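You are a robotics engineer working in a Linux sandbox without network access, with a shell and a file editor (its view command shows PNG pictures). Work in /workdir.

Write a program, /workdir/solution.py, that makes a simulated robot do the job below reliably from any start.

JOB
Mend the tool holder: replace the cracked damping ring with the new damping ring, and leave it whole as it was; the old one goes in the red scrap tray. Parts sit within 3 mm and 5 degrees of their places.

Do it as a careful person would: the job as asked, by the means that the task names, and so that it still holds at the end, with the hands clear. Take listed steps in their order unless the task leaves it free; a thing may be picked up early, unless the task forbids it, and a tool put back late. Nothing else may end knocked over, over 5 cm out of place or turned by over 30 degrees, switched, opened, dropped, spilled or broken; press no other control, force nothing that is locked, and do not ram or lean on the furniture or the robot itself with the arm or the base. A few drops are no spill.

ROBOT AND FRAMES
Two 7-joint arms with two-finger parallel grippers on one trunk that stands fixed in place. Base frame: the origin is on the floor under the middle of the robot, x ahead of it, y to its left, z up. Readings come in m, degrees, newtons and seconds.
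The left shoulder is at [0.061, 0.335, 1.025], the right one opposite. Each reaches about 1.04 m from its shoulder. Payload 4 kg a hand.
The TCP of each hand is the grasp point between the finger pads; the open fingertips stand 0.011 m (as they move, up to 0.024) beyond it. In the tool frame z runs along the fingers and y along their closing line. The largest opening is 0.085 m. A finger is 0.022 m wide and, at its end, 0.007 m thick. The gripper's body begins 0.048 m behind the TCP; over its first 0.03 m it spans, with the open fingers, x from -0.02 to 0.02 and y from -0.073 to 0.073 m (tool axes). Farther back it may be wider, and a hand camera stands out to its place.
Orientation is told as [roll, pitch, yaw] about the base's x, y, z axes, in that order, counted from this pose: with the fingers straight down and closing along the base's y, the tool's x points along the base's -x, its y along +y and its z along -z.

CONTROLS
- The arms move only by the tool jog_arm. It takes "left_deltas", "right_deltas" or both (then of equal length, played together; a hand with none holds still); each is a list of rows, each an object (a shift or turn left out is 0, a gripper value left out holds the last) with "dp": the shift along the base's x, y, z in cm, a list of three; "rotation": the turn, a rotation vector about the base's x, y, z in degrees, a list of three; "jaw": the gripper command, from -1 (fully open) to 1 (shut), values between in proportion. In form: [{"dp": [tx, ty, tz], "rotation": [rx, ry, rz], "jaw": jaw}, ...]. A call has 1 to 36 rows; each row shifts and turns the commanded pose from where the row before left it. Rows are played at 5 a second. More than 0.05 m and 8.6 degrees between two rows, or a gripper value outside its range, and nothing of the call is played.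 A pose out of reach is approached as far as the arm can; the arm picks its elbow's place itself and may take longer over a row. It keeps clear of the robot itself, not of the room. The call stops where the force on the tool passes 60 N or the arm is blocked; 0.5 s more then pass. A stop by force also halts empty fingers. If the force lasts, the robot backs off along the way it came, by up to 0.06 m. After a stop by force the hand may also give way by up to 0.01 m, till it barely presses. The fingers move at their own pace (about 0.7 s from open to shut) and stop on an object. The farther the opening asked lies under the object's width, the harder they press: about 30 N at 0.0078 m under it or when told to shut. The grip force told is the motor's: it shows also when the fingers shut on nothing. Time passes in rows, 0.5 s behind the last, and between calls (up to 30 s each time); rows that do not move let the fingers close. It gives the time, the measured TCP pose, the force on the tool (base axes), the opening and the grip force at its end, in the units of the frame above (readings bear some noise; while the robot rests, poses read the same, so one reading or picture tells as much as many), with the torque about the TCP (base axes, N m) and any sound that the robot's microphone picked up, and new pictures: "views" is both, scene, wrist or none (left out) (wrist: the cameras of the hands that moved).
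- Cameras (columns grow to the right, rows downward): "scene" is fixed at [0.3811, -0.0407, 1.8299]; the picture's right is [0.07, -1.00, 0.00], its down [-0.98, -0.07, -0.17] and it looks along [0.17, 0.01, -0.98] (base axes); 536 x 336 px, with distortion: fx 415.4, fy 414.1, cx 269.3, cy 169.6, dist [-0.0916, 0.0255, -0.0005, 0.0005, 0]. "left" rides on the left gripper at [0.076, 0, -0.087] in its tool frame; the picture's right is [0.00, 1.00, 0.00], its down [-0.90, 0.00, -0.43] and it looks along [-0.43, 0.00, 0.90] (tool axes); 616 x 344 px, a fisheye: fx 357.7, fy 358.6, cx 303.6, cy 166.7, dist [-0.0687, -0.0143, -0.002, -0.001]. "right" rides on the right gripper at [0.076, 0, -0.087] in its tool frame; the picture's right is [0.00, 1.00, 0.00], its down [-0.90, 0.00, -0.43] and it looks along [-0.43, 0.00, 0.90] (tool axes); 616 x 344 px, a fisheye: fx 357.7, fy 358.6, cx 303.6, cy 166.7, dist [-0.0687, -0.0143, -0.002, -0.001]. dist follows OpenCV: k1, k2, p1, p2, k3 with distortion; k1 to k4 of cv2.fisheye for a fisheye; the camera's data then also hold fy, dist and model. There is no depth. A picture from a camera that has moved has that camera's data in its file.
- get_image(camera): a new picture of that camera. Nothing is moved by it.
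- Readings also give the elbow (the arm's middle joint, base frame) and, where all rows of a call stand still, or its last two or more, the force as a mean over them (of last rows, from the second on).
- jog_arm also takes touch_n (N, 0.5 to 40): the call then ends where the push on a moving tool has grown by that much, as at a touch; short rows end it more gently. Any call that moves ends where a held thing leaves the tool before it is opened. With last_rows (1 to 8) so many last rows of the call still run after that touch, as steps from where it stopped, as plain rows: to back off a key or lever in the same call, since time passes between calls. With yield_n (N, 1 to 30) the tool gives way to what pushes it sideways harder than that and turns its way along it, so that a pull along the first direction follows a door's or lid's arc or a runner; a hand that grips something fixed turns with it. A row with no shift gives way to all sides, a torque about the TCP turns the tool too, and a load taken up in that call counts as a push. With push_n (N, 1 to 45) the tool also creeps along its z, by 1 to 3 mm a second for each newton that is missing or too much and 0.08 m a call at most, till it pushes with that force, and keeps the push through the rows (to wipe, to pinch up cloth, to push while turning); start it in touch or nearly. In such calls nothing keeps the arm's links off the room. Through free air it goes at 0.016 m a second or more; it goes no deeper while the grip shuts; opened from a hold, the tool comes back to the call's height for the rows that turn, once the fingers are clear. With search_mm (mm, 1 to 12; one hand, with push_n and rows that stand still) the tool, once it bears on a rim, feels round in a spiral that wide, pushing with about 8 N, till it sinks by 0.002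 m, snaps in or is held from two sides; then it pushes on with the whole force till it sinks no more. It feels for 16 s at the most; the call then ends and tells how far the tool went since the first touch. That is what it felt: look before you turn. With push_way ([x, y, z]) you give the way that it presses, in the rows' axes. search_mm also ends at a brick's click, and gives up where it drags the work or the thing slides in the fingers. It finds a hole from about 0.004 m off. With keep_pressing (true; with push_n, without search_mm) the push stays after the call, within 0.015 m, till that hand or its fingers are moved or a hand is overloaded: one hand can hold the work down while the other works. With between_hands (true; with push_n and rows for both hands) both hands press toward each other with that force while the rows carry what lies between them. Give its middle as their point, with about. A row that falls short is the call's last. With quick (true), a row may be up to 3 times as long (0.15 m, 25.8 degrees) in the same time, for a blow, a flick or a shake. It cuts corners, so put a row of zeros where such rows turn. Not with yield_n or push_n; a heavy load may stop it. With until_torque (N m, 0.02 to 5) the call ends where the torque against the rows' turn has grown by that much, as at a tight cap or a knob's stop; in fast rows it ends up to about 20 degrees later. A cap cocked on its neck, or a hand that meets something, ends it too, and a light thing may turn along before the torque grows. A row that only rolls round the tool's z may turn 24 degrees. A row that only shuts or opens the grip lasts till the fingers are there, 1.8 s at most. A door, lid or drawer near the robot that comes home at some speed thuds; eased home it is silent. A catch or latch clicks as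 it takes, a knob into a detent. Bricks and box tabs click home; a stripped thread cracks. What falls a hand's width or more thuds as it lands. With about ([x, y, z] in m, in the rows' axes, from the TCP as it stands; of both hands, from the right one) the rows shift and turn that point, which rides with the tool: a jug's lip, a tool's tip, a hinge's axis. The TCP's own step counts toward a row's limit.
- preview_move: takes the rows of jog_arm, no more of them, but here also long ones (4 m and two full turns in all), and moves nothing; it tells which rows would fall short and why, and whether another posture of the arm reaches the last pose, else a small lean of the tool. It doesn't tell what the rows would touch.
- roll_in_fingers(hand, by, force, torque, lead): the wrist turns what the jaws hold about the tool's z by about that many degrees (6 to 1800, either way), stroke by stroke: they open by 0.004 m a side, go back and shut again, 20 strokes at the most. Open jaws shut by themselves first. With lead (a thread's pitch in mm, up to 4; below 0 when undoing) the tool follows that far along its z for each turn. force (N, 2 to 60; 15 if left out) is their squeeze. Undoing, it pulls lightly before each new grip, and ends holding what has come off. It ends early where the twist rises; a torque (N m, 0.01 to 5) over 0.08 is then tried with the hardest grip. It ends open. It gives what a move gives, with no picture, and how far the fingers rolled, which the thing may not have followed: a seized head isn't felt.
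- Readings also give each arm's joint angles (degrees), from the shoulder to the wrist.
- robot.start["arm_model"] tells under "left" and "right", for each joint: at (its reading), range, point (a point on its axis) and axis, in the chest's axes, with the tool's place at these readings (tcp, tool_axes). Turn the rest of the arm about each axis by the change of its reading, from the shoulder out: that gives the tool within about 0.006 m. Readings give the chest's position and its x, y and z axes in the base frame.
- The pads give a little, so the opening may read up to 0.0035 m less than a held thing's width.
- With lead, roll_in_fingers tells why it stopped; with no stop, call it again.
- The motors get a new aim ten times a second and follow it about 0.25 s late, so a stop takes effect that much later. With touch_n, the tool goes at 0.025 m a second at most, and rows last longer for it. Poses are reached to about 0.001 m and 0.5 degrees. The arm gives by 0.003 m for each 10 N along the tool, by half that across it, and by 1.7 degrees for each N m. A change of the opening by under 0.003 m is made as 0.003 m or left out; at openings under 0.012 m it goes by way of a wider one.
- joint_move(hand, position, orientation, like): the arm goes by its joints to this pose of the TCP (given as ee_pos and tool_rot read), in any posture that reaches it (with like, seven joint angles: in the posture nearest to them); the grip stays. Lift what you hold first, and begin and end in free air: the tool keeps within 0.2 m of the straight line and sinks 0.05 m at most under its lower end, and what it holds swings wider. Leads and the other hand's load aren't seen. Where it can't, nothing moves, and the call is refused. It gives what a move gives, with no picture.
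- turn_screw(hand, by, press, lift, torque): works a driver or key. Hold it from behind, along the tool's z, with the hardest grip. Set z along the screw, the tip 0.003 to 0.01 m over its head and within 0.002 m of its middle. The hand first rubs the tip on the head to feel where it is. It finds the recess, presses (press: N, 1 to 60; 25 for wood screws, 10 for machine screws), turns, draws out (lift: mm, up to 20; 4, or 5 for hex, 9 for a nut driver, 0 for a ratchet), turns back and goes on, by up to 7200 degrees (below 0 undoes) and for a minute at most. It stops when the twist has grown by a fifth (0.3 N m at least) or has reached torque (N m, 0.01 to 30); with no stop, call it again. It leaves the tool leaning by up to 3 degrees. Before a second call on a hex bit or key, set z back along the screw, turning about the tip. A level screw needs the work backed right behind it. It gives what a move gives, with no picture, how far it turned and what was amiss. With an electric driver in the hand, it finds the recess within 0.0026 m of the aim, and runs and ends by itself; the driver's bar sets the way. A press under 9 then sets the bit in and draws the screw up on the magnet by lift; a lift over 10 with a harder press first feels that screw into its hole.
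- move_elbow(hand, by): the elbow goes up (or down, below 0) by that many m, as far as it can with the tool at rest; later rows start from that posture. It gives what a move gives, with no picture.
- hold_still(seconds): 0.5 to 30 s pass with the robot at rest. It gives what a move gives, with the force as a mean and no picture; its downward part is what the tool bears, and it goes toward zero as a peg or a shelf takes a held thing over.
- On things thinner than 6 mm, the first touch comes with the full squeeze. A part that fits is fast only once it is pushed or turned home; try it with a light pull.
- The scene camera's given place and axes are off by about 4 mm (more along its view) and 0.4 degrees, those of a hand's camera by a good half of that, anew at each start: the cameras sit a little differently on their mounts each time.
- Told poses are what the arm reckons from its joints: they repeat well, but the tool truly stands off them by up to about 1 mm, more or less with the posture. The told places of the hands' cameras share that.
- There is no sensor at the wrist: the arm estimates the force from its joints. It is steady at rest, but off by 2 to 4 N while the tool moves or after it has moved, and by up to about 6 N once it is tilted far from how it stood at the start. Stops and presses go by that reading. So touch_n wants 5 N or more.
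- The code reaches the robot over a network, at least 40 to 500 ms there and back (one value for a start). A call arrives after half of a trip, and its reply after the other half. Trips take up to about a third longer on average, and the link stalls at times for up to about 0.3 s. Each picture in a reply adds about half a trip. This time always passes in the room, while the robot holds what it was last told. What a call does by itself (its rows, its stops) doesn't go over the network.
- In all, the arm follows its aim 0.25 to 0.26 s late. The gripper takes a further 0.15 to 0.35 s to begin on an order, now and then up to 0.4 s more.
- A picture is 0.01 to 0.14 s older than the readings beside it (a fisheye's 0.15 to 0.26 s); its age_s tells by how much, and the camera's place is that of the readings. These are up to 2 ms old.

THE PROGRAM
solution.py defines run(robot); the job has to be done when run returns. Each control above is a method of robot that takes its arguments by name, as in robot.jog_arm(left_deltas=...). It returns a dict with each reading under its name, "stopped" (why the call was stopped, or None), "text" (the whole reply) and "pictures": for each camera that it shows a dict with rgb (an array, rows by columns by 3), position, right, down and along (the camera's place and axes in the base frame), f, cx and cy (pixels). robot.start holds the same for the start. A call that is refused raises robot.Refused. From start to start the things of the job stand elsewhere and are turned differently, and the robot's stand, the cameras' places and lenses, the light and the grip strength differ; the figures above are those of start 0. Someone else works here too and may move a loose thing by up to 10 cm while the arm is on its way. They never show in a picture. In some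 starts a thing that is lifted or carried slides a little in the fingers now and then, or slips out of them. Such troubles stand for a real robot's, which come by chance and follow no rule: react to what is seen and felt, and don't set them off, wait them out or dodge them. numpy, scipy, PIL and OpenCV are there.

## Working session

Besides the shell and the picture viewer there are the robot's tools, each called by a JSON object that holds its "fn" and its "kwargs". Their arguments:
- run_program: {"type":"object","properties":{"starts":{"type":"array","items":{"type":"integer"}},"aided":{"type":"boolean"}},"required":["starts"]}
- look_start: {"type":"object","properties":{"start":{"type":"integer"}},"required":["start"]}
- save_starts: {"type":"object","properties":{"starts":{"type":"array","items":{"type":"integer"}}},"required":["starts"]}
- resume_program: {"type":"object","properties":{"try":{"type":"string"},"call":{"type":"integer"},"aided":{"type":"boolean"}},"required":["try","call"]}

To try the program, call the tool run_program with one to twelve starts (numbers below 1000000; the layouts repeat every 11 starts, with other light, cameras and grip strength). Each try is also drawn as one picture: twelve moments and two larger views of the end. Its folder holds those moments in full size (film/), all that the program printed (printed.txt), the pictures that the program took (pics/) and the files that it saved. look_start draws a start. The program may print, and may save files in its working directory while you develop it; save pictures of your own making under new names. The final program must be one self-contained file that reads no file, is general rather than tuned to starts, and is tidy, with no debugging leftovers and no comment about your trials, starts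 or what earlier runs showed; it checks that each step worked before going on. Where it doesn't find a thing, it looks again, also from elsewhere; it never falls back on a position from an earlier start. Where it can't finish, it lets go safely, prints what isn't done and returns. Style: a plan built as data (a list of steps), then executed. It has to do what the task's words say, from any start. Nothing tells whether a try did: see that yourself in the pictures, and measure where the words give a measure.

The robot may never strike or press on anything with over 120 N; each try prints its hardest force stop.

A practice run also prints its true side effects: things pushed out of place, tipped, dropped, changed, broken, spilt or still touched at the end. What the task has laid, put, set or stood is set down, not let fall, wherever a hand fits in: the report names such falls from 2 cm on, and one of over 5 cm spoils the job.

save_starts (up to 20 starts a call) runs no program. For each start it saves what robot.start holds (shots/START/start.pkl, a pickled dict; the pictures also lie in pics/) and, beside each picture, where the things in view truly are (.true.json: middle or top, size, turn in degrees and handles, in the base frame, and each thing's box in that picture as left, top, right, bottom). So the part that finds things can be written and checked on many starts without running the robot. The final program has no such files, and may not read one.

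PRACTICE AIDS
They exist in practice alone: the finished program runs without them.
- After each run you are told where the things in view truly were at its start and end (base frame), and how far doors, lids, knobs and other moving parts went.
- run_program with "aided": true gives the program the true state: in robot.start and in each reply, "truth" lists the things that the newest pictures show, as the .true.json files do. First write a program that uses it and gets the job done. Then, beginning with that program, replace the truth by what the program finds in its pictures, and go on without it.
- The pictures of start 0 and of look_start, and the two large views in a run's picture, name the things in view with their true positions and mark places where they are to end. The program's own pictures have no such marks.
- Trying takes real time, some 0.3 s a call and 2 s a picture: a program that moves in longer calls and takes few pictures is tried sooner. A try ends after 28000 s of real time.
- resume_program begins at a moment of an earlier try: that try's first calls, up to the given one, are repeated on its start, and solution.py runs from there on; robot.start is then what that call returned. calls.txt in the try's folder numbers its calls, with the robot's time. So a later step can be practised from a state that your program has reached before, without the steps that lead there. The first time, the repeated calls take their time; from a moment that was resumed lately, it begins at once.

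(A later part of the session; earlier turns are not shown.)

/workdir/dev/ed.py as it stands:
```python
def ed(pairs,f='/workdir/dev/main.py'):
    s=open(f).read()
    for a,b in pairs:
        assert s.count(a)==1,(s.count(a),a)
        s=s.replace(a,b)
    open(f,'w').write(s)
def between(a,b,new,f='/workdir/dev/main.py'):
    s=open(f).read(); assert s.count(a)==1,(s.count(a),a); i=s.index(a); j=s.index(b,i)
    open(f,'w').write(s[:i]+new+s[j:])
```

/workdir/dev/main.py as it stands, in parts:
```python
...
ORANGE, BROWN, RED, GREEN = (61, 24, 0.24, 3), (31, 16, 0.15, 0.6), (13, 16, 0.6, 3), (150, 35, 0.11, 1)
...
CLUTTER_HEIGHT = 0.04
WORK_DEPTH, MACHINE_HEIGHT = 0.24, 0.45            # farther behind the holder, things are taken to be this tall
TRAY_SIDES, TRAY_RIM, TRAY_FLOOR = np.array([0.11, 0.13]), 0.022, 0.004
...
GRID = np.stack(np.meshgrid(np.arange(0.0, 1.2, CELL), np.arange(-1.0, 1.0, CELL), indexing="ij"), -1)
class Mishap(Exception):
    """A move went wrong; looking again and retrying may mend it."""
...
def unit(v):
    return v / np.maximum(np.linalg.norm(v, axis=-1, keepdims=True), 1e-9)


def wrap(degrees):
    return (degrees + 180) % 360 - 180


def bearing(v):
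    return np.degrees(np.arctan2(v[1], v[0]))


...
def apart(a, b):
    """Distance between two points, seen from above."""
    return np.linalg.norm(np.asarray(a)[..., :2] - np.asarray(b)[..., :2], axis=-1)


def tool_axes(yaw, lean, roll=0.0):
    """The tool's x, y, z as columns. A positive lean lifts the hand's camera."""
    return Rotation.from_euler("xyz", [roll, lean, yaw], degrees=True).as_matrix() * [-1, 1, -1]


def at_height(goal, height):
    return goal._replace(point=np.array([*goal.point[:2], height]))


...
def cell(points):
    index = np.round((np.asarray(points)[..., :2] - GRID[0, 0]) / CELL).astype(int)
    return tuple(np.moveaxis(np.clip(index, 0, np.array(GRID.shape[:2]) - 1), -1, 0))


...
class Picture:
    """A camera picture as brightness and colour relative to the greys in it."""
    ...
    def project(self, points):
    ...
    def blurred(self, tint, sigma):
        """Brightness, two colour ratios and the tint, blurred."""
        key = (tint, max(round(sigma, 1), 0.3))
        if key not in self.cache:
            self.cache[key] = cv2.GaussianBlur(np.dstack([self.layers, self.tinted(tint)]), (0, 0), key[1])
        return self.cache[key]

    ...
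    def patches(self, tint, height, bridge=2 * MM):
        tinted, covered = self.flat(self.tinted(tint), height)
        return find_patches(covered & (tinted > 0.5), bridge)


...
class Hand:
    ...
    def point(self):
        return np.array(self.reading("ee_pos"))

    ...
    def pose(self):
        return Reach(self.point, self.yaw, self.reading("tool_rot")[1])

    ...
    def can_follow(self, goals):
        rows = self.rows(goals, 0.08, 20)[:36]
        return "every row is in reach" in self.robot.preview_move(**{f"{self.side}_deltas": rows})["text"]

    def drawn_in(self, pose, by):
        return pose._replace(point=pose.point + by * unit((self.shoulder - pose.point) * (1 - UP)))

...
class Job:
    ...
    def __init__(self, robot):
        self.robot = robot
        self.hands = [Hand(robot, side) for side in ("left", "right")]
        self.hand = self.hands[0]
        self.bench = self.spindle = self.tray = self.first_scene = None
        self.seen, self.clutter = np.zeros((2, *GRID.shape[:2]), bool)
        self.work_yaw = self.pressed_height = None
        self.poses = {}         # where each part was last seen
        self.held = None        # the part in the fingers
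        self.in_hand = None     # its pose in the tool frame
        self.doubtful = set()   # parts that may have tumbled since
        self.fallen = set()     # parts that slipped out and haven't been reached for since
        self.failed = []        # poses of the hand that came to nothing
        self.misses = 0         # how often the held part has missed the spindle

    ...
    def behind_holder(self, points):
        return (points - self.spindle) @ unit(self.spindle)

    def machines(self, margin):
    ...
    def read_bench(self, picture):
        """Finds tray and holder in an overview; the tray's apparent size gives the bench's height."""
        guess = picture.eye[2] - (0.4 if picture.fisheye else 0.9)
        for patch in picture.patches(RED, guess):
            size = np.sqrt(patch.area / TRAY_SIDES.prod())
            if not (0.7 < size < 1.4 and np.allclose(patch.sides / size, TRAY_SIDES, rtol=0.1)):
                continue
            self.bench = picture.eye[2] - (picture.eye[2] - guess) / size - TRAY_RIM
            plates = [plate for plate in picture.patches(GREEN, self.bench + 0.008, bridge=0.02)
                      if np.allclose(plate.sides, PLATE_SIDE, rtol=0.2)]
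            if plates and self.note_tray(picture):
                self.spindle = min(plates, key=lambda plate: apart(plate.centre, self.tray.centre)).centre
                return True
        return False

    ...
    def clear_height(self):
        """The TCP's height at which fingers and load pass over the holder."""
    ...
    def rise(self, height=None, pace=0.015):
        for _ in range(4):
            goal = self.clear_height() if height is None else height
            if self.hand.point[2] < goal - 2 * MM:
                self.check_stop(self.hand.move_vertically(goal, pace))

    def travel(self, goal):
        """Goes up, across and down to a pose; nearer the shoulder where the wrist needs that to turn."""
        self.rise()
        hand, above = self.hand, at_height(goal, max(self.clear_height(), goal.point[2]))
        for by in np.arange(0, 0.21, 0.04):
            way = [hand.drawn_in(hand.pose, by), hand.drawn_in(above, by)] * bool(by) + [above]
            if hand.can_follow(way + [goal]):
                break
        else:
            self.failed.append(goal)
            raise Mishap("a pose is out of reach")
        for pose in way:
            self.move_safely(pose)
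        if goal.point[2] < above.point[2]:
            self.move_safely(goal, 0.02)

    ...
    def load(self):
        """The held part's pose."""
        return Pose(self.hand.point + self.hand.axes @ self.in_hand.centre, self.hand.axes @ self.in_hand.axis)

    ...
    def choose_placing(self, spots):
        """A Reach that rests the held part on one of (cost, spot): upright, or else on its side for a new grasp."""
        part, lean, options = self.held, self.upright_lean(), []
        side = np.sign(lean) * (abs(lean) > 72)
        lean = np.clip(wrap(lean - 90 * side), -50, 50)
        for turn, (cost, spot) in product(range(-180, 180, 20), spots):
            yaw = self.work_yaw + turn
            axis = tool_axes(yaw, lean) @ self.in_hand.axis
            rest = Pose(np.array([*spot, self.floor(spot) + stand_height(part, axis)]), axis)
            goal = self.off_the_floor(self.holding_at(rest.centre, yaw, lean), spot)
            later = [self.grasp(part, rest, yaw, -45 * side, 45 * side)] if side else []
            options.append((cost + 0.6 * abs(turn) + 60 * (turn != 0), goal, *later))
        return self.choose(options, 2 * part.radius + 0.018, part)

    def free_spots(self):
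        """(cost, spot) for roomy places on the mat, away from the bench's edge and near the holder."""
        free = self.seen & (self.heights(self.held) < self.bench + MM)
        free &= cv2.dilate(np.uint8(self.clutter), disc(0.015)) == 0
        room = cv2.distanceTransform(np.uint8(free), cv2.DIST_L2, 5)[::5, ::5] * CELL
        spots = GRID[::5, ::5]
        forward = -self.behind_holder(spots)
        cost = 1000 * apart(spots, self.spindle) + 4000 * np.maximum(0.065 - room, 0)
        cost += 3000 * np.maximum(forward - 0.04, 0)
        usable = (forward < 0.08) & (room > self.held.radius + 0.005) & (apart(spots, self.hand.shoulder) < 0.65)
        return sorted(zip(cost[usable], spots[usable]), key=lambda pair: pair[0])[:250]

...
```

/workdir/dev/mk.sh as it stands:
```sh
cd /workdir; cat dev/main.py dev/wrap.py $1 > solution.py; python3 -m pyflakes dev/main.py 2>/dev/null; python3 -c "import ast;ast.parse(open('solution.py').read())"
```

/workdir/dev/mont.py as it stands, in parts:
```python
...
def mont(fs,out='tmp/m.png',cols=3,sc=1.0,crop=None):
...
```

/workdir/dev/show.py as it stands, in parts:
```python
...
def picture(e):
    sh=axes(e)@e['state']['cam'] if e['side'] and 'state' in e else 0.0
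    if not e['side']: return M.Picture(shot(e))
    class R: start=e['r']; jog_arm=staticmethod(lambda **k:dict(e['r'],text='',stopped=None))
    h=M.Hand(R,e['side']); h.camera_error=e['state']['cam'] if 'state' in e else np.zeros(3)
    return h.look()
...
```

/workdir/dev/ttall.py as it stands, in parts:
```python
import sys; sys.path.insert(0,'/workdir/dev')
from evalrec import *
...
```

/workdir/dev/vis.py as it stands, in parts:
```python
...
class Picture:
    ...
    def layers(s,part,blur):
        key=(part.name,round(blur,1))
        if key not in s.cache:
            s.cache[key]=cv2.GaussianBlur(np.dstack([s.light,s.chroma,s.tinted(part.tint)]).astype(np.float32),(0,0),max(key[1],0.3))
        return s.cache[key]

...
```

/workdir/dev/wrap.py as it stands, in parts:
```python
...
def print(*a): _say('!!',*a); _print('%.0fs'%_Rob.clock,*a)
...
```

```bash
cd /workdir && cat > tmp/edge.py <<'E'
import sys,pickle,glob,json,os,time; sys.path.insert(0,'/workdir/dev')
from main import *; from mont import mont
np.set_printoptions(precision=3,suppress=True,linewidth=200)
class R: pass
def find_edge(self,picture):
    flat, shown = picture.flat(picture.blurred(None, 1.2)[..., :3], self.bench)
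    off = apart(GRID, self.spindle)
    mat = np.median(flat[shown & (off < 0.15)], axis=0)
    other = GRID[shown & (off < 0.45) & (np.linalg.norm(flat - mat, axis=2) > 0.4)] - self.spindle
    lines = []
    for angle in np.radians(bearing(self.spindle) + np.arange(-60, 61)):
        inward = np.array([np.cos(angle), np.sin(angle)])
        counts, borders = np.histogram(other @ inward, np.arange(-0.4, -0.07, 0.01))
        steps = counts[:-2] - counts[2:]
        lines.append((steps.max(), borders[steps.argmax()+1]+0.005, inward))
    return max(lines,key=lambda l:l[0])
ims=[];seen=set()
for f in sorted(glob.glob('/workdir/runs/*/pics/006_scene.png')):
    st=f.split('/')[3].split('start')[1]
    if st in seen: continue
    seen.add(st)
    sh=json.load(open(f[:-4]+'.json')); sh['rgb']=cv2.imread(f)[:,:,::-1]
    r=R(); r.start={}; j=Job(r); p=Picture(sh)
    if not j.read_bench(p): print(st,'fail'); continue
    t=time.time(); s,d,n=find_edge(j,p); t=time.time()-t
    print(st,int(st)%11,j.spindle,'bench %.3f'%j.bench,s,'%.3f'%d,'%.0f'%bearing(n),'%.2fs'%t)
    im=sh['rgb'][:,:,::-1].copy()
    pts=np.array([[*(j.spindle+d*n+k*np.array([-n[1],n[0]])),j.bench] for k in np.linspace(-0.4,0.4,17)])
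    for q in p.project(pts): cv2.circle(im,tuple(int(v) for v in q),3,(0,255,255),-1)
    cv2.putText(im,st,(5,25),0,1,(0,255,255),2); ims.append((int(st)%11,im))
pick={}
for k,im in ims: pick[k]=im
mont([pick[k] for k in sorted(pick)],cols=4,sc=0.8)
E
python3 tmp/edge.py > tmp/edge.txt; sort -k2,2n tmp/edge.txt | awk '{print}' | sed 's/  */ /g' | awk 'NR%3==0' | head -60; wc -l tmp/edge.txt
```

```text
2002 0 [ 0.62 -0.052] bench 0.849 1010 -0.165 0 0.11s
2046 0 [ 0.62 -0.064] bench 0.847 946 -0.175 -1 0.11s
44 0 [ 0.627 -0.062] bench 0.854 1059 -0.175 -1 0.13s
81708 0 [ 0.619 -0.069] bench 0.849 1072 -0.175 -0 0.10s
2003 1 [ 0.52 -0.01] bench 0.850 959 -0.165 -0 0.14s
2047 1 [ 0.521 -0.009] bench 0.833 933 -0.175 0 0.11s
309 1 [ 0.52 -0.006] bench 0.841 1026 -0.175 -1 0.10s
7008 1 [ 0.526 -0.002] bench 0.853 870 -0.165 -0 0.12s
13 2 [ 0.429 -0.449] bench 0.850 831 -0.175 -45 0.13s
2015 2 [ 0.437 -0.454] bench 0.859 692 -0.165 -44 0.12s
2048 2 [ 0.448 -0.436] bench 0.861 785 -0.175 -45 0.10s
46 2 [ 0.434 -0.436] bench 0.850 873 -0.175 -46 0.12s
81809 2 [ 0.442 -0.444] bench 0.859 607 -0.175 -43 0.12s
2005 3 [0.62 0.141] bench 0.852 915 -0.165 -0 0.14s
2038 3 [0.624 0.15 ] bench 0.856 835 -0.175 -1 0.12s
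3 3 [0.615 0.131] bench 0.849 455 -0.185 -3 0.12s
7010 3 [0.631 0.14 ] bench 0.857 966 -0.165 1 0.13s
2006 4 [ 0.572 -0.064] bench 0.837 1067 -0.175 -0 0.12s
2050 4 [ 0.567 -0.066] bench 0.843 1021 -0.175 0 0.12s
48 4 [ 0.57 -0.069] bench 0.847 837 -0.175 0 0.12s
7011 4 [ 0.567 -0.06 ] bench 0.857 838 -0.175 -2 0.12s
2007 5 [ 0.62 -0.064] bench 0.857 1057 -0.165 0 0.13s
302 5 [ 0.618 -0.059] bench 0.846 1040 -0.175 -0 0.15s
7001 5 [ 0.618 -0.055] bench 0.835 1025 -0.175 -1 0.11s
2008 6 [0.675 0.139] bench 0.843 921 -0.175 -1 0.11s
2041 6 [0.665 0.138] bench 0.856 1046 -0.165 1 0.12s
50 6 [0.659 0.139] bench 0.834 712 -0.175 -0 0.14s
7002 6 [0.668 0.149] bench 0.839 872 -0.175 -1 0.13s
2009 7 [0.625 0.08 ] bench 0.840 993 -0.175 0 0.13s
2042 7 [0.612 0.089] bench 0.854 1009 -0.175 -1 0.11s
5001 7 [0.623 0.085] bench 0.854 938 -0.175 -1 0.12s
7003 7 [0.613 0.086] bench 0.839 892 -0.175 -1 0.13s
2010 8 [ 0.53 -0.49] bench 0.860 760 -0.175 -46 0.12s
2043 8 [ 0.541 -0.484] bench 0.861 816 -0.175 -45 0.12s
305 8 [ 0.544 -0.487] bench 0.858 908 -0.175 -45 0.13s
7004 8 [ 0.534 -0.479] bench 0.861 888 -0.165 -45 0.11s
82112 8 [ 0.539 -0.478] bench 0.867 797 -0.165 -46 0.10s
2011 9 [0.613 0.089] bench 0.843 993 -0.175 0 0.14s
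2044 9 [0.62 0.097] bench 0.848 1063 -0.175 -0 0.12s
7005 9 [0.619 0.086] bench 0.843 994 -0.175 -0 0.11s
10 10 [0.625 0.035] bench 0.842 916 -0.175 0 0.12s
2034 10 [0.624 0.038] bench 0.849 1025 -0.175 -1 0.11s
307 10 [0.618 0.038] bench 0.861 1048 -0.165 0 0.14s
5708 10 [0.618 0.036] bench 0.843 1042 -0.175 -1 0.13s
134 tmp/edge.txt
```

View /workdir/tmp/m.png

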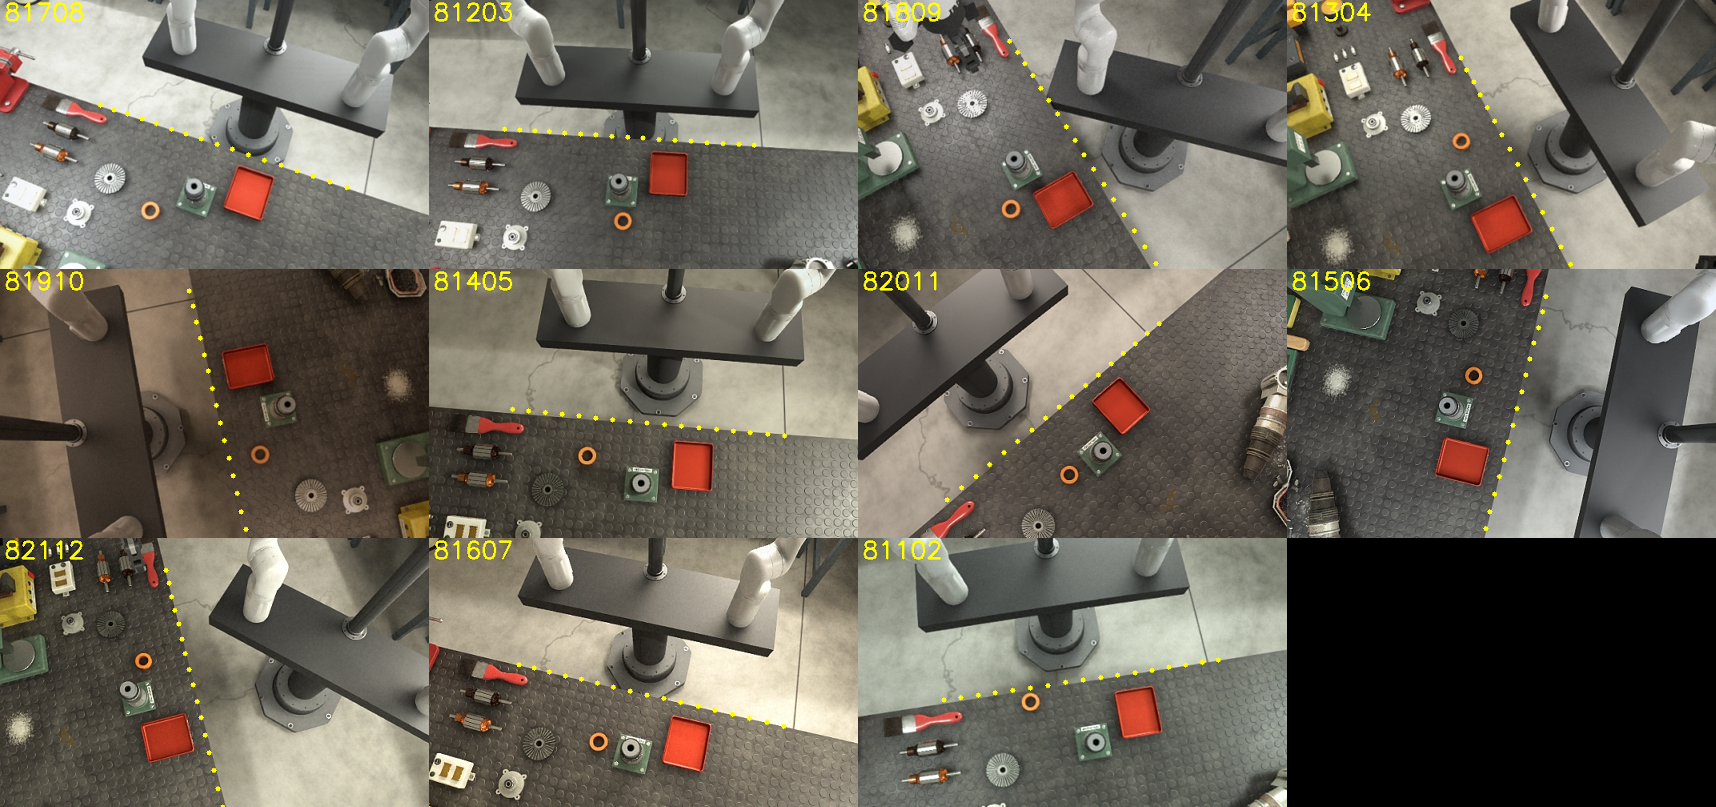

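```bash
cd /workdir && sed 's/\[.*\]//' tmp/edge.txt | awk '{print $6, $7}' | sort | uniq -c | sort -k2,2 -k3,3n | awk '{printf "%s:%s x%s; ", $2,$3,$1}'; echo; sed 's/\[.*\]//' tmp/edge.txt | sort -k5,5n | head -5; grep -c fail tmp/edge.txt; grep -n "behind_holder\|drawn_in\|def travel\|choose_placing\|free_spots\|locate_tray" dev/main.py
```

```text
-0.165:-46 x2; -0.165:-45 x9; -0.165:-44 x4; -0.165:-1 x4; -0.165:0 x5; -0.165:-0 x12; -0.165:1 x3; -0.165:2 x2; -0.175:-46 x2; -0.175:-45 x7; -0.175:-43 x1; -0.175:-2 x2; -0.175:-1 x31; -0.175:0 x21; -0.175:-0 x23; -0.185:-3 x1; -0.195:-51 x1; -0.245:-11 x1; -0.275:-68 x1; -0.285:-17 x1; -0.295:-20 x1; 
45 1  bench 0.845 363 -0.295 -20 0.12s
2032 8  bench 0.850 446 -0.275 -68 0.13s
3 3  bench 0.849 455 -0.185 -3 0.12s
52 8  bench 0.843 477 -0.285 -17 0.13s
6 6  bench 0.841 497 -0.245 -11 0.12s
0
433:    def drawn_in(self, pose, by):
522:    def behind_holder(self, points):
527:        back = (self.behind_holder(GRID) > WORK_DEPTH + margin) & (self.clutter | ~self.seen)
724:    def locate_tray(self):
815:    def travel(self, goal):
820:            way = [hand.drawn_in(hand.pose, by), hand.drawn_in(above, by)] * bool(by) + [above]
834:        point = at_height(self.hand.drawn_in(self.hand.pose, 0.08), self.bench + 0.22).point
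959:    def choose_placing(self, spots):
973:    def free_spots(self):
979:        forward = -self.behind_holder(spots)
996:            goal = self.choose_placing(self.free_spots())
1005:        self.set_down(self.choose_placing([(0, spot[:2])]))
1008:        self.locate_tray()
1009:        self.set_down(self.choose_placing([(0, self.tray.centre)]))
1159:            self.locate_tray()
```

```bash
cd /workdir && sed 's/\[.*\]//' tmp/edge.txt | sort -k5,5n | head -9; sed -i "s/^pick={}/pick={}/; s/ims.append((int(st)%11,im))/ims.append((s,im))/; s/^for k,im in ims: pick\[k\]=im/for k,im in ims: pick[k]=im/; s/sorted(pick)\]/sorted(pick)[:8]]/" tmp/edge.py && python3 tmp/edge.py > /dev/null
```

```text
45 1  bench 0.845 363 -0.295 -20 0.12s
2032 8  bench 0.850 446 -0.275 -68 0.13s
3 3  bench 0.849 455 -0.185 -3 0.12s
52 8  bench 0.843 477 -0.285 -17 0.13s
6 6  bench 0.841 497 -0.245 -11 0.12s
2019 6  bench 0.845 516 -0.175 0 0.13s
18 7  bench 0.848 536 -0.165 2 0.10s
81910 4  bench 0.853 567 -0.165 2 0.12s
2054 8  bench 0.866 575 -0.175 -45 0.10s
```

View /workdir/tmp/m.png

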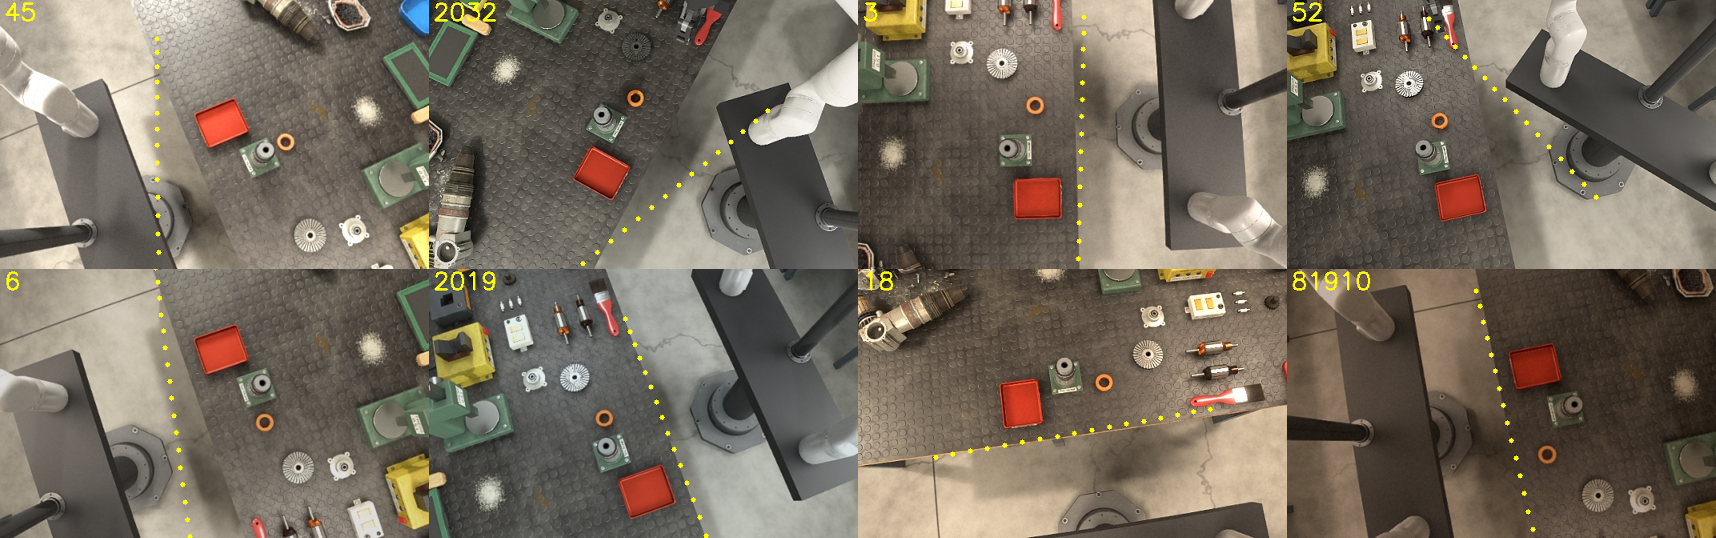

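```bash
cd /workdir && python3 - <<'E'
s=open('tmp/edge.py').read()
a=s.index('def find_edge'); b=s.index('ims=[]')
s=s[:a]+'''def find_edge(self,picture):
    flat, shown = picture.flat(picture.layers[..., 0], self.bench)
    near = shown & (apart(GRID, self.spindle) < 0.45)
    slopes = np.stack(np.gradient(cv2.GaussianBlur(flat, (0, 0), 1)), -1)[near]
    slopes = unit(slopes) * np.minimum(np.linalg.norm(slopes, axis=1, keepdims=True), CL)
    offsets = GRID[near] - self.spindle
    lines = []
    for angle in np.radians(bearing(self.spindle) + np.arange(-60, 61)):
        inward = np.array([np.cos(angle), np.sin(angle)])
        steps, places = np.histogram(offsets @ inward, 64, (-0.4, -0.08), weights=slopes @ inward)
        lines.append((abs(steps).max(), places[abs(steps).argmax()], inward))
    best=max(lines,key=lambda l:l[0])
    rival=max(l[0] for l in lines if abs(l[1]-best[1])>0.03 or l[2]@best[2]<0.99)
    return (round(best[0]/rival,2),*best[1:])
CL=float(sys.argv[1])
'''+s[b:]
open('tmp/edge.py','w').write(s)
E
for c in 0.02 0.04; do python3 tmp/edge.py $c > tmp/edge.txt; sed 's/\[.*\]//' tmp/edge.txt | awk '{print $6, $7}' | sort | uniq -c | sort -k2,2 -k3,3n | awk '{printf "%s:%s x%s; ", $2,$3,$1}'; echo; sed 's/\[.*\]//' tmp/edge.txt | sort -k5,5n | head -6; done
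```

```text
-0.165:-45 x1; -0.165:-44 x1; -0.165:-1 x1; -0.165:0 x1; -0.165:-0 x2; -0.170:-46 x1; -0.170:-45 x12; -0.170:-44 x2; -0.170:-1 x2; -0.170:0 x11; -0.170:-0 x13; -0.170:1 x2; -0.175:-45 x3; -0.175:-44 x1; -0.175:-1 x5; -0.175:-0 x15; -0.175:0 x24; -0.175:1 x6; -0.180:-1 x1; -0.180:-0 x1; -0.180:0 x1; -0.185:-43 x1; -0.185:-2 x1; -0.190:-48 x1; -0.190:-3 x1; -0.200:-0 x1; -0.205:-46 x1; -0.210:-0 x1; -0.215:-46 x1; -0.215:0 x1; -0.220:1 x1; -0.260:-43 x1; -0.260:1 x1; -0.265:1 x1; -0.280:-45 x1; -0.300:-0 x1; -0.310:-0 x1; -0.315:-0 x1; -0.315:0 x1; -0.320:-1 x1; -0.325:-1 x1; -0.325:0 x1; -0.330:-0 x1; -0.330:0 x2; -0.335:-0 x1; -0.355:-0 x1; -0.370:1 x1; -0.385:-0 x1; 
5809 1  bench 0.843 1.01 -0.325 0 0.17s
2015 2  bench 0.859 1.05 -0.220 1 0.18s
81910 4  bench 0.853 1.08 -0.385 -0 0.21s
2 2  bench 0.856 1.13 -0.170 -45 0.15s
45 1  bench 0.845 1.13 -0.335 -0 0.16s
112 2  bench 0.853 1.15 -0.170 -45 0.15s
-0.165:-45 x1; -0.165:-44 x1; -0.165:-1 x1; -0.165:0 x1; -0.165:-0 x2; -0.170:-46 x1; -0.170:-45 x15; -0.170:-44 x2; -0.170:-1 x2; -0.170:0 x11; -0.170:-0 x13; -0.170:1 x4; -0.175:-45 x4; -0.175:-44 x1; -0.175:-1 x4; -0.175:-0 x20; -0.175:0 x26; -0.175:1 x4; -0.180:-2 x1; -0.180:-0 x1; -0.180:0 x1; -0.190:-48 x1; -0.220:1 x1; -0.260:1 x1; -0.265:-45 x1; -0.300:-0 x1; -0.310:-0 x1; -0.315:-0 x1; -0.315:0 x1; -0.320:-1 x1; -0.325:-1 x1; -0.325:0 x1; -0.330:-0 x1; -0.330:0 x2; -0.335:-0 x1; -0.355:-0 x1; -0.370:1 x1; -0.385:-0 x1; 
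4 4  bench 0.846 1.07 -0.180 -2 0.19s
3 3  bench 0.849 1.12 -0.170 1 0.20s
7009 2  bench 0.863 1.12 -0.170 -45 0.19s
52 8  bench 0.843 1.14 -0.265 -45 0.17s
5405 4  bench 0.842 1.16 -0.175 -0 0.18s
301 4  bench 0.859 1.19 -0.175 0 0.19s
```

```bash
cd /workdir && python3 - <<'E'
s=open('tmp/edge.py').read()
a=s.index('def find_edge'); b=s.index('CL=')
s=s[:a]+'''def find_edge(self,picture):
    flat, shown = picture.flat(picture.layers[..., 0], self.bench)
    near = shown & (apart(GRID, self.spindle) < 0.45)
    slopes = np.stack(np.gradient(cv2.GaussianBlur(flat, (0, 0), 1)), -1)[near]
    slopes = unit(slopes) * np.minimum(np.linalg.norm(slopes, axis=1, keepdims=True), CL)
    offsets = GRID[near] - self.spindle
    lines = []
    for angle in np.radians(bearing(self.spindle) + np.arange(-60, 61)):
        inward = np.array([np.cos(angle), np.sin(angle)])
        steps, places = np.histogram(offsets @ inward, 64, (-0.4, -0.08), weights=-slopes @ inward)
        steps = steps/np.sqrt(-places[1:]) if MODE==1 else steps if MODE==0 else abs(steps)/-places[1:]
        lines.append((steps.max(), places[steps.argmax()], inward))
    best=max(lines,key=lambda l:l[0])
    rival=max(l[0] for l in lines if abs(l[1]-best[1])>0.03 or l[2]@best[2]<0.99)
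    return (round(best[0]/rival,2),*best[1:])
MODE=int(sys.argv[2])
'''+s[b:]
open('tmp/edge.py','w').write(s)
E
for m in 0 1 2; do for c in 0.03 0.06; do (python3 tmp/edge.py $c $m > tmp/edge_$m$c.txt) & done; done; wait;  for m in 0 1 2; do for c in 0.03 0.06; do echo "== $m $c"; sed 's/\[.*\]//' tmp/edge_$m$c.txt | awk '$6<-0.182||$6>-0.16{printf "%s:%s:%s; ", $1,$6,$7}'; echo; sed 's/\[.*\]//' tmp/edge_$m$c.txt | sort -k5,5n | head -6 | awk '{printf "%s ", $5}'; echo; done; done
```

```text
== 0 0.03
1:-0.330:-0; 3:-0.265:0; 6:-0.260:-0; 111:-0.330:0; 23:-0.310:-0; 2014:-0.320:-1; 2058:-0.325:-1; 45:-0.345:1; 52:-0.265:-45; 309:-0.315:0; 5809:-0.325:0; 2003:-0.315:-0; 2010:-0.190:-48; 2015:-0.220:1; 2039:-0.355:-0; 2047:-0.330:0; 7011:-0.370:1; 81203:-0.300:-0; 81809:-0.185:-43; 81910:-0.385:-0; 
1.07 1.1 1.1 1.11 1.13 1.13 
== 0 0.06
1:-0.330:-0; 4:-0.365:-1; 6:-0.255:1; 111:-0.330:0; 23:-0.315:-0; 2014:-0.325:-1; 2058:-0.325:-1; 45:-0.345:1; 52:-0.340:-2; 309:-0.315:0; 5809:-0.325:0; 2003:-0.315:-0; 2015:-0.220:1; 2039:-0.355:-0; 2047:-0.330:0; 7011:-0.370:1; 81203:-0.300:-0; 81910:-0.385:-0; 
1.01 1.06 1.09 1.1 1.2 1.2 
== 1 0.03
6:-0.255:1; 111:-0.330:0; 45:-0.275:1; 52:-0.265:-45; 5809:-0.185:-2; 2010:-0.190:-48; 2015:-0.220:1; 81809:-0.185:-43; 
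1.07 1.17 1.17 1.18 1.2 1.2 
== 1 0.06
111:-0.330:0; 45:-0.345:1; 2015:-0.220:1; 
1.08 1.08 1.12 1.13 1.19 1.2 
== 2 0.03
1:-0.085:-0; 2:-0.085:-46; 14:-0.085:0; 113:-0.085:0; 23:-0.085:-0; 24:-0.090:-89; 2022:-0.085:-1; 2058:-0.125:0; 2027:-0.085:-0; 44:-0.085:0; 45:-0.090:22; 52:-0.085:0; 309:-0.085:0; 5809:-0.185:-2; 2001:-0.085:45; 2004:-0.110:-44; 2010:-0.085:-50; 2015:-0.085:-45; 2018:-0.110:0; 2039:-0.085:-0; 7009:-0.110:-44; 81607:-0.085:-0; 81708:-0.110:-0; 
1.01 1.01 1.01 1.01 1.02 1.04 
== 2 0.06
45:-0.335:-0; 52:-0.085:7; 2015:-0.085:-45; 
1.02 1.04 1.06 1.11 1.12 1.25 
```

```bash
cd /workdir && cat > tmp/edge2.py <<'E'
import sys,pickle,glob,json,os,time; sys.path.insert(0,'/workdir/dev')
from main import *; from mont import mont
np.set_printoptions(precision=3,suppress=True,linewidth=200)
class R: pass
CL=float(sys.argv[1]); ABS=int(sys.argv[2])
def find_edge(self,pictures):
    slopes = 0
    for picture in pictures:
        flat, shown = picture.flat(picture.layers[..., 0], self.bench)
        slopes += np.clip(np.dstack(np.gradient(cv2.GaussianBlur(flat, (0, 0), 1))), -CL, CL) * shown[..., None]
    near = apart(GRID, self.spindle) < 0.4
    offsets, slopes = GRID[near] - self.spindle, slopes[near]
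    lines = []
    for angle in np.radians(bearing(self.spindle) + np.arange(-60, 61)):
        inward = np.array([np.cos(angle), np.sin(angle)])
        steps, places = np.histogram(offsets @ inward, 32, (-0.4, -0.08), weights=-slopes @ inward)
        steps=abs(steps) if ABS else steps
        lines.append((steps.max(), places[steps.argmax()]+0.005, inward))
    best=max(lines,key=lambda l:l[0])
    rival=max(l[0] for l in lines if abs(l[1]-best[1])>0.03 or l[2]@best[2]<0.98)
    return (round(best[0]/rival,2),*best[1:])
def load(f):
    sh=json.load(open(f[:-4]+'.json')); sh['rgb']=cv2.imread(f)[:,:,::-1]; return Picture(sh)
seen=set()
for f in sorted(glob.glob('/workdir/runs/*/pics/006_scene.png'))[::-1]:
    st=f.split('/')[3].split('start')[1]
    if st in seen: continue
    seen.add(st)
    r=R(); r.start={}; j=Job(r); p=load(f)
    if not j.read_bench(p): print(st,'fail'); continue
    j.bench=0.85
    fs=[g for g in sorted(glob.glob(os.path.dirname(f)+'/0*.png')) if 'scene' not in g and '000_' not in g][1:4]
    if len(fs)<3: continue
    t=time.time(); s,d,n=find_edge(j,[load(g) for g in fs]); t=time.time()-t
    print(st,int(st)%11,j.spindle,'bench %.3f'%j.bench,s,'%.3f'%d,'%.0f'%bearing(n),'%.2fs'%t)
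E
for m in 0 1; do for c in 0.03 0.06; do (python3 tmp/edge2.py $c $m > tmp/edge_$m$c.txt) & done; done; wait;  for m in 0 1; do for c in 0.03 0.06; do echo "== $m $c $(wc -l < tmp/edge_$m$c.txt)"; sed 's/\[.*\]//' tmp/edge_$m$c.txt | awk '$6<-0.19||$6>-0.15||!(($7>=-3&&$7<=3)||($7>=-48&&$7<=-42)){printf "%s:%s:%s; ", $1,$6,$7}'; echo; sed 's/\[.*\]//' tmp/edge_$m$c.txt | sort -k5,5n | head -12 | awk '{printf "%s ", $5}'; echo; done; done
```

```text
== 0 0.03 134
81809:-0.135:-41; 7009:-0.125:-40; 2037:-0.135:-46; 2026:-0.145:-45; 2004:-0.145:-46; 5304:-0.125:-39; 310:-0.125:-41; 304:-0.115:4; 46:-0.135:-45; 30:-0.145:-45; 2048:-0.145:-45; 24:-0.125:-40; 23:-0.145:-0; 112:-0.145:-45; 2:-0.145:-49; 13:-0.125:-41; 
1.05 1.08 1.09 1.12 1.12 1.14 1.17 1.21 1.21 1.22 1.23 1.24 
== 0 0.06 134
81809:-0.155:-50; 7009:-0.125:-40; 2037:-0.135:-46; 2026:-0.125:-40; 2004:-0.145:-46; 5304:-0.125:-39; 310:-0.125:-41; 305:-0.165:-49; 46:-0.135:-45; 2048:-0.145:-45; 24:-0.125:-40; 112:-0.145:-50; 2:-0.145:-49; 13:-0.125:-41; 
1.01 1.03 1.09 1.21 1.26 1.27 1.28 1.3 1.31 1.33 1.33 1.36 
== 1 0.03 134
81809:-0.175:-10; 7009:-0.125:-40; 2037:-0.135:-46; 2026:-0.145:-45; 2004:-0.145:-46; 5304:-0.175:-9; 310:-0.125:-41; 304:-0.115:4; 46:-0.135:-45; 30:-0.145:-45; 2048:-0.145:-45; 24:-0.125:-40; 23:-0.145:-0; 112:-0.145:-45; 2:-0.175:-38; 13:-0.125:-41; 
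1.05 1.05 1.05 1.05 1.05 1.05 1.06 1.08 1.09 1.1 1.1 1.12 
== 1 0.06 134
81809:-0.155:-50; 7009:-0.125:-40; 2037:-0.135:-46; 2026:-0.125:-40; 2004:-0.145:-46; 5304:-0.175:-9; 310:-0.125:-41; 305:-0.165:-49; 46:-0.135:-45; 2048:-0.145:-45; 24:-0.125:-40; 112:-0.145:-50; 2:-0.145:-49; 13:-0.125:-41; 
1.01 1.01 1.05 1.06 1.09 1.1 1.11 1.15 1.17 1.18 1.19 1.2 
```

```bash
cd /workdir && cat > tmp/edge3.py <<'E'
import sys,pickle,glob,json,os,time; sys.path.insert(0,'/workdir/dev')
from main import *; from mont import mont
np.set_printoptions(precision=3,suppress=True,linewidth=200)
class R: pass
CL=float(sys.argv[1]); MODE=int(sys.argv[2])
def find_edge(self,picture):
    flat, shown = picture.flat(picture.blurred(None, 0.8)[..., 0], self.bench)
    off = apart(GRID, self.spindle)
    near = shown & (off < 0.45)
    mat = abs(flat - np.median(flat[shown & (off < 0.15)])) < 0.35
    lines = []
    offsets=GRID[near]-self.spindle
    for angle in np.radians(bearing(self.spindle) + np.arange(-60, 61)):
        inward = np.array([np.cos(angle), np.sin(angle)])
        steps = np.clip(flat[cell(GRID[near] - 0.005 * inward)] - flat[cell(GRID[near] + 0.005 * inward)], -CL, CL)
        if MODE&1: steps = steps * mat[cell(GRID[near] + 0.025 * inward)]
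        steps, places = np.histogram(offsets @ inward, 64, (-0.4, -0.08), weights=steps)
        if MODE&2: steps=abs(steps)
        lines.append((steps.max(), places[steps.argmax()]+0.0025, inward))
    best=max(lines,key=lambda l:l[0])
    rival=max(l[0] for l in lines if abs(l[1]-best[1])>0.03 or l[2]@best[2]<0.98)
    return (round(best[0]/rival,2),*best[1:])
def load(f):
    sh=json.load(open(f[:-4]+'.json')); sh['rgb']=cv2.imread(f)[:,:,::-1]; return Picture(sh)
seen=set()
for f in sorted(glob.glob('/workdir/runs/*/pics/006_scene.png'))[::-1]:
    st=f.split('/')[3].split('start')[1]
    if st in seen: continue
    seen.add(st)
    r=R(); r.start={}; j=Job(r); p=load(f)
    if not j.read_bench(p): print(st,'fail'); continue
    t=time.time(); s,d,n=find_edge(j,p); t=time.time()-t
    print(st,int(st)%11,j.spindle,'bench %.3f'%j.bench,s,'%.3f'%d,'%.0f'%bearing(n),'%.2fs'%t)
E
for m in 1 3; do for c in 0.2 0.4; do (python3 tmp/edge3.py $c $m > tmp/edge_$m$c.txt) & done; done; wait;  for m in 1 3; do for c in 0.2 0.4; do echo "== $m $c $(wc -l < tmp/edge_$m$c.txt) $(tail -1 tmp/edge_$m$c.txt)"; sed 's/\[.*\]//' tmp/edge_$m$c.txt | awk '$6<-0.19||$6>-0.15||!(($7>=-3&&$7<=3)||($7>=-48&&$7<=-42)){printf "%s:%s:%s; ", $1,$6,$7}'; echo; sed 's/\[.*\]//' tmp/edge_$m$c.txt | sort -k5,5n | head -12 | awk '{printf "%s ", $5}'; echo; done; done
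```

```text
Still running in the background as job /tmp/bash_jobs.1000/741a03341857 (pid 13817).
```

```bash
cat /tmp/bash_jobs.1000/741a03341857/stdout; nproc
```

```text
== 1 0.2 134 0 0 [ 0.622 -0.066] bench 0.847 3.96 -0.168 -0 2.39s
2015:-0.193:-49; 2010:-0.193:-49; 52:-0.338:-1; 
1.06 1.06 1.09 1.24 1.36 1.5 1.52 1.68 1.69 1.72 1.75 1.81 
== 1 0.4 134 0 0 [ 0.622 -0.066] bench 0.847 4.82 -0.168 -0 3.71s
2015:-0.193:-49; 2010:-0.193:-49; 52:-0.338:-1; 45:-0.343:-0; 
1.09 1.36 1.47 1.47 1.5 1.51 1.67 1.69 1.76 1.87 1.95 1.96 
== 3 0.2 134 0 0 [ 0.622 -0.066] bench 0.847 3.96 -0.168 -0 5.80s
2015:-0.193:-49; 2010:-0.193:-49; 52:-0.338:-1; 45:-0.333:-0; 
1.0 1.06 1.09 1.24 1.36 1.5 1.52 1.68 1.69 1.72 1.75 1.81 
== 3 0.4 134 0 0 [ 0.622 -0.066] bench 0.847 4.82 -0.168 -0 2.34s
2015:-0.193:-49; 2010:-0.193:-49; 52:-0.338:-1; 45:-0.333:-0; 
1.09 1.47 1.47 1.5 1.51 1.57 1.67 1.69 1.83 1.87 1.95 1.96 
2
```

```bash
cd /workdir && cat > tmp/edge4.py <<'E'
import sys,pickle,glob,json,os,time; sys.path.insert(0,'/workdir/dev')
from main import *; from mont import mont
np.set_printoptions(precision=3,suppress=True,linewidth=200)
class R: pass
def load(f):
    sh=json.load(open(f[:-4]+'.json')); sh['rgb']=cv2.imread(f)[:,:,::-1]; return Picture(sh)
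seen=set(); D=[]
for f in sorted(glob.glob('/workdir/runs/*/pics/006_scene.png'))[::-1]:
    st=f.split('/')[3].split('start')[1]
    if st in seen: continue
    seen.add(st)
    r=R(); r.start={}; j=Job(r); p=load(f)
    if not j.read_bench(p): print(st,'fail'); continue
    flat, shown = p.flat(p.layers[..., 0], j.bench)
    near = shown & (apart(GRID, j.spindle) < 0.45)
    slopes = np.dstack(np.gradient(cv2.GaussianBlur(flat, (0, 0), 1)))[near]
    D.append((st,j.spindle,np.float32(GRID[near]-j.spindle),slopes))
pickle.dump(D,open('tmp/edgeD.pkl','wb'))
E
python3 tmp/edge4.py; cat > tmp/edge5.py <<'E'
import sys,pickle; sys.path.insert(0,'/workdir/dev')
from main import *
D=pickle.load(open('tmp/edgeD.pkl','rb'))
for CL in (0.04,0.08):
  H=[]
  for st,sp,off,sl in D:
    angles=np.radians(bearing(sp)+np.arange(-60,61,1.5)); ways=np.c_[np.cos(angles),np.sin(angles)]
    H.append((st,ways,np.array([np.histogram(-off@w,32,(0.08,0.4),weights=np.clip(-sl@w,-CL,CL))[0] for w in ways])))
  for ab in (0,1):
    for th in (0.5,0.6,0.7):
      bad=[]
      for st,ways,h in H:
        h=abs(h) if ab else h
        first=np.argmax(h.max(0)>th*h.max())
        a,b=np.unravel_index(h[:,:first+3].argmax(),h[:,:first+3].shape)
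        d=0.085+0.01*b; an=bearing(ways[a])
        if abs(d-0.17)>0.021 or min(abs(an),abs(an+45))>4: bad.append('%s:%.3f:%.0f'%(st,d,an))
      print(CL,ab,th,len(bad),bad[:12])
E
time python3 tmp/edge5.py
```

```text
0.04 0 0.5 23 ['81708:0.115:9', '7009:0.095:-32', '2054:0.125:-38', '2015:0.115:-36', '2037:0.115:-45', '2018:0.125:2', '2012:0.115:7', '2010:0.145:-37', '2001:0.125:6', '2004:0.085:-93', '5405:0.125:7', '52:0.125:-37']
0.04 0 0.6 5 ['2015:0.115:-36', '2018:0.125:2', '2004:0.115:-36', '45:0.265:3', '112:0.125:-38']
0.04 0 0.7 5 ['7011:0.365:-0', '2039:0.355:-0', '52:0.225:-36', '45:0.265:3', '2058:0.325:-0']
0.04 1 0.5 25 ['81809:0.125:-20', '81708:0.115:9', '7009:0.105:-45', '2054:0.125:-38', '2015:0.105:-45', '2037:0.115:-45', '2019:0.095:63', '2018:0.105:0', '2012:0.115:7', '2010:0.145:-37', '2001:0.125:6', '2004:0.105:-45']
0.04 1 0.6 6 ['7009:0.105:-45', '2015:0.105:-45', '2018:0.105:0', '2004:0.105:-45', '45:0.265:3', '112:0.095:-37']
0.04 1 0.7 6 ['7011:0.365:-0', '2039:0.355:-0', '2004:0.105:-45', '52:0.225:-36', '45:0.265:3', '2058:0.325:-0']
0.08 0 0.5 14 ['2015:0.115:-36', '2032:0.115:-45', '2018:0.145:5', '2010:0.145:-37', '2004:0.115:-36', '52:0.125:-37', '46:0.115:-38', '45:0.265:1', '23:0.145:4', '112:0.125:-38', '3:0.135:9', '2:0.095:-86']
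0.08 0 0.6 3 ['2032:0.115:-45', '2010:0.155:-35', '45:0.265:1']
0.08 0 0.7 6 ['7011:0.365:-0', '2047:0.325:1', '2039:0.355:-0', '52:0.335:-1', '45:0.275:1', '2058:0.325:-0']
0.08 1 0.5 12 ['2015:0.115:-36', '2032:0.115:-45', '2019:0.095:63', '2018:0.145:5', '2010:0.145:-37', '2004:0.105:-45', '46:0.115:-38', '45:0.275:1', '112:0.095:-37', '3:0.135:9', '2:0.095:-86', '13:0.135:-16']
0.08 1 0.6 3 ['2032:0.115:-45', '2010:0.155:-35', '45:0.335:-0']
0.08 1 0.7 9 ['7011:0.365:-0', '2047:0.315:1', '2039:0.355:-0', '52:0.315:-1', '45:0.335:-0', '2058:0.325:-0', '23:0.285:-0', '111:0.315:1', '1:0.315:0']
real	0m24.900s
user	0m24.931s
sys	0m0.140s
```

```bash
cd /workdir && cat > tmp/plate.py <<'E'
import sys,pickle,glob,json,os,time; sys.path.insert(0,'/workdir/dev')
from main import *
np.set_printoptions(precision=1,suppress=True,linewidth=200)
class R: pass
def load(f):
    sh=json.load(open(f[:-4]+'.json')); sh['rgb']=cv2.imread(f)[:,:,::-1]; return Picture(sh)
seen=set(); E=[]
for f in sorted(glob.glob('/workdir/runs/*/pics/006_scene.png'))[::-1]:
    st=f.split('/')[3].split('start')[1]
    if st in seen: continue
    seen.add(st)
    r=R(); r.start={}; j=Job(r); p=load(f)
    if not j.read_bench(p): print(st,'fail'); continue
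    plate=min(p.patches(GREEN,j.bench+0.008,bridge=0.02),key=lambda q:apart(q.centre,j.spindle))
    true=-45 if int(st)%11 in (2,8) else 0
    b=bearing(j.spindle)
    e=[b+wrap(4*(np.degrees(a)-b))/4-true for a in (plate.angle,j.tray.angle)]
    E.append(e)
    if max(map(abs,e))>4: print(st,np.array(e))
print(len(E),np.percentile(np.abs(E),[50,90,100],axis=0))
E
python3 tmp/plate.py
```

```text
2048 [12.5  0. ]
134 [[ 0.   0. ]
 [ 0.   0. ]
 [12.5  1.3]]
```

```bash
cd /workdir && python3 - <<'E'
import sys; sys.path.insert(0,'dev')
from ed import ed
ed([
("        self.bench = self.spindle = self.tray = self.first_scene = None\n",
 "        self.bench = self.spindle = self.tray = self.first_scene = None\n"
 "        self.inward = None      # from the bench's front toward its back, square to the holder's plate\n"),
("        return (points - self.spindle) @ unit(self.spindle)\n",
 "        return (points - self.spindle) @ self.inward\n"),
("""                self.spindle = min(plates, key=lambda plate: apart(plate.centre, self.tray.centre)).centre
                return True
""",
"""                plate = min(plates, key=lambda plate: apart(plate.centre, self.tray.centre))
                sides = plate.angle + np.arange(4) * np.pi / 2
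                self.spindle, self.inward = plate.centre, max(np.c_[np.cos(sides), np.sin(sides)], key=plate.centre.dot)
                return True
"""),
('''        """Goes up, across and down to a pose; nearer the shoulder where the wrist needs that to turn."""
        self.rise()
        hand, above = self.hand, at_height(goal, max(self.clear_height(), goal.point[2]))
        for by in np.arange(0, 0.21, 0.04):
            way = [hand.drawn_in(hand.pose, by), hand.drawn_in(above, by)] * bool(by) + [above]
            if hand.can_follow(way + [goal]):
                break
        else:
            self.failed.append(goal)
            raise Mishap("a pose is out of reach")
''',
'''        """Goes up, across and down to a pose."""
        self.rise()
        above = at_height(goal, max(self.clear_height(), goal.point[2]))
        way = next((way for way in self.ways(above) if self.hand.can_follow(way + [goal])), None)
        if way is None:
            self.failed.append(goal)
            raise Mishap("a pose is out of reach")
'''),
('''    def travel(self, goal):
''',
'''    def ways(self, goal):
        """Yields ways across: straight, then turning upright or nearer the shoulder. A load stays over the bench."""
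        yield [goal]
        for by, leaning in product(np.arange(0, 0.21, 0.04), (False, True)):
            way = [self.hand.drawn_in(pose, by)._replace(lean=pose.lean * leaning) for pose in (self.hand.pose, goal)]
            if not (self.held and by and min(self.behind_holder(pose.point[:2]) for pose in way) < -WORK_FRONT):
                yield way + [goal]

    def travel(self, goal):
'''),
("""            yaw = self.work_yaw + turn
            axis = tool_axes(yaw, lean) @ self.in_hand.axis
""","""            yaw = self.hand.yaw + turn
            axis = tool_axes(yaw, lean) @ self.in_hand.axis
"""),
("        usable = (forward < 0.08) & (room > self.held.radius + 0.005) & (apart(spots, self.hand.shoulder) < 0.65)\n",
 "        usable = (forward < WORK_FRONT) & (room > self.held.radius + 0.005) & (apart(spots, self.hand.shoulder) < 0.65)\n"),
("WORK_DEPTH, MACHINE_HEIGHT = 0.24, 0.45 ",
 "WORK_FRONT = 0.08                                  # farther before the holder, the bench's edge is too near\n"
 "WORK_DEPTH, MACHINE_HEIGHT = 0.24, 0.45 "),
])
E
awk 'length>120{print FILENAME": "FNR}' dev/main.py; diff dev/main_v057.py dev/main.py; sh dev/mk.sh dev/f2.py
```

```text
49a50
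> WORK_FRONT = 0.08                                  # farther before the holder, the bench's edge is too near
496a498
>         self.inward = None      # from the bench's front toward its back, square to the holder's plate
523c525
<         return (points - self.spindle) @ unit(self.spindle)
---
>         return (points - self.spindle) @ self.inward
566c568,570
<                 self.spindle = min(plates, key=lambda plate: apart(plate.centre, self.tray.centre)).centre
---
>                 plate = min(plates, key=lambda plate: apart(plate.centre, self.tray.centre))
>                 sides = plate.angle + np.arange(4) * np.pi / 2
>                 self.spindle, self.inward = plate.centre, max(np.c_[np.cos(sides), np.sin(sides)], key=plate.centre.dot)
814a819,826
>     def ways(self, goal):
>         """Yields ways across: straight, then turning upright or nearer the shoulder. A load stays over the bench."""
>         yield [goal]
>         for by, leaning in product(np.arange(0, 0.21, 0.04), (False, True)):
>             way = [self.hand.drawn_in(pose, by)._replace(lean=pose.lean * leaning) for pose in (self.hand.pose, goal)]
>             if not (self.held and by and min(self.behind_holder(pose.point[:2]) for pose in way) < -WORK_FRONT):
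>                 yield way + [goal]
> 
816c828
<         """Goes up, across and down to a pose; nearer the shoulder where the wrist needs that to turn."""
---
>         """Goes up, across and down to a pose."""
818,823c830,832
<         hand, above = self.hand, at_height(goal, max(self.clear_height(), goal.point[2]))
<         for by in np.arange(0, 0.21, 0.04):
<             way = [hand.drawn_in(hand.pose, by), hand.drawn_in(above, by)] * bool(by) + [above]
<             if hand.can_follow(way + [goal]):
<                 break
<         else:
---
>         above = at_height(goal, max(self.clear_height(), goal.point[2]))
>         way = next((way for way in self.ways(above) if self.hand.can_follow(way + [goal])), None)
>         if way is None:
965c974
<             yaw = self.work_yaw + turn
---
>             yaw = self.hand.yaw + turn
982c991
<         usable = (forward < 0.08) & (room > self.held.radius + 0.005) & (apart(spots, self.hand.shoulder) < 0.65)
---
>         usable = (forward < WORK_FRONT) & (room > self.held.radius + 0.005) & (apart(spots, self.hand.shoulder) < 0.65)
```

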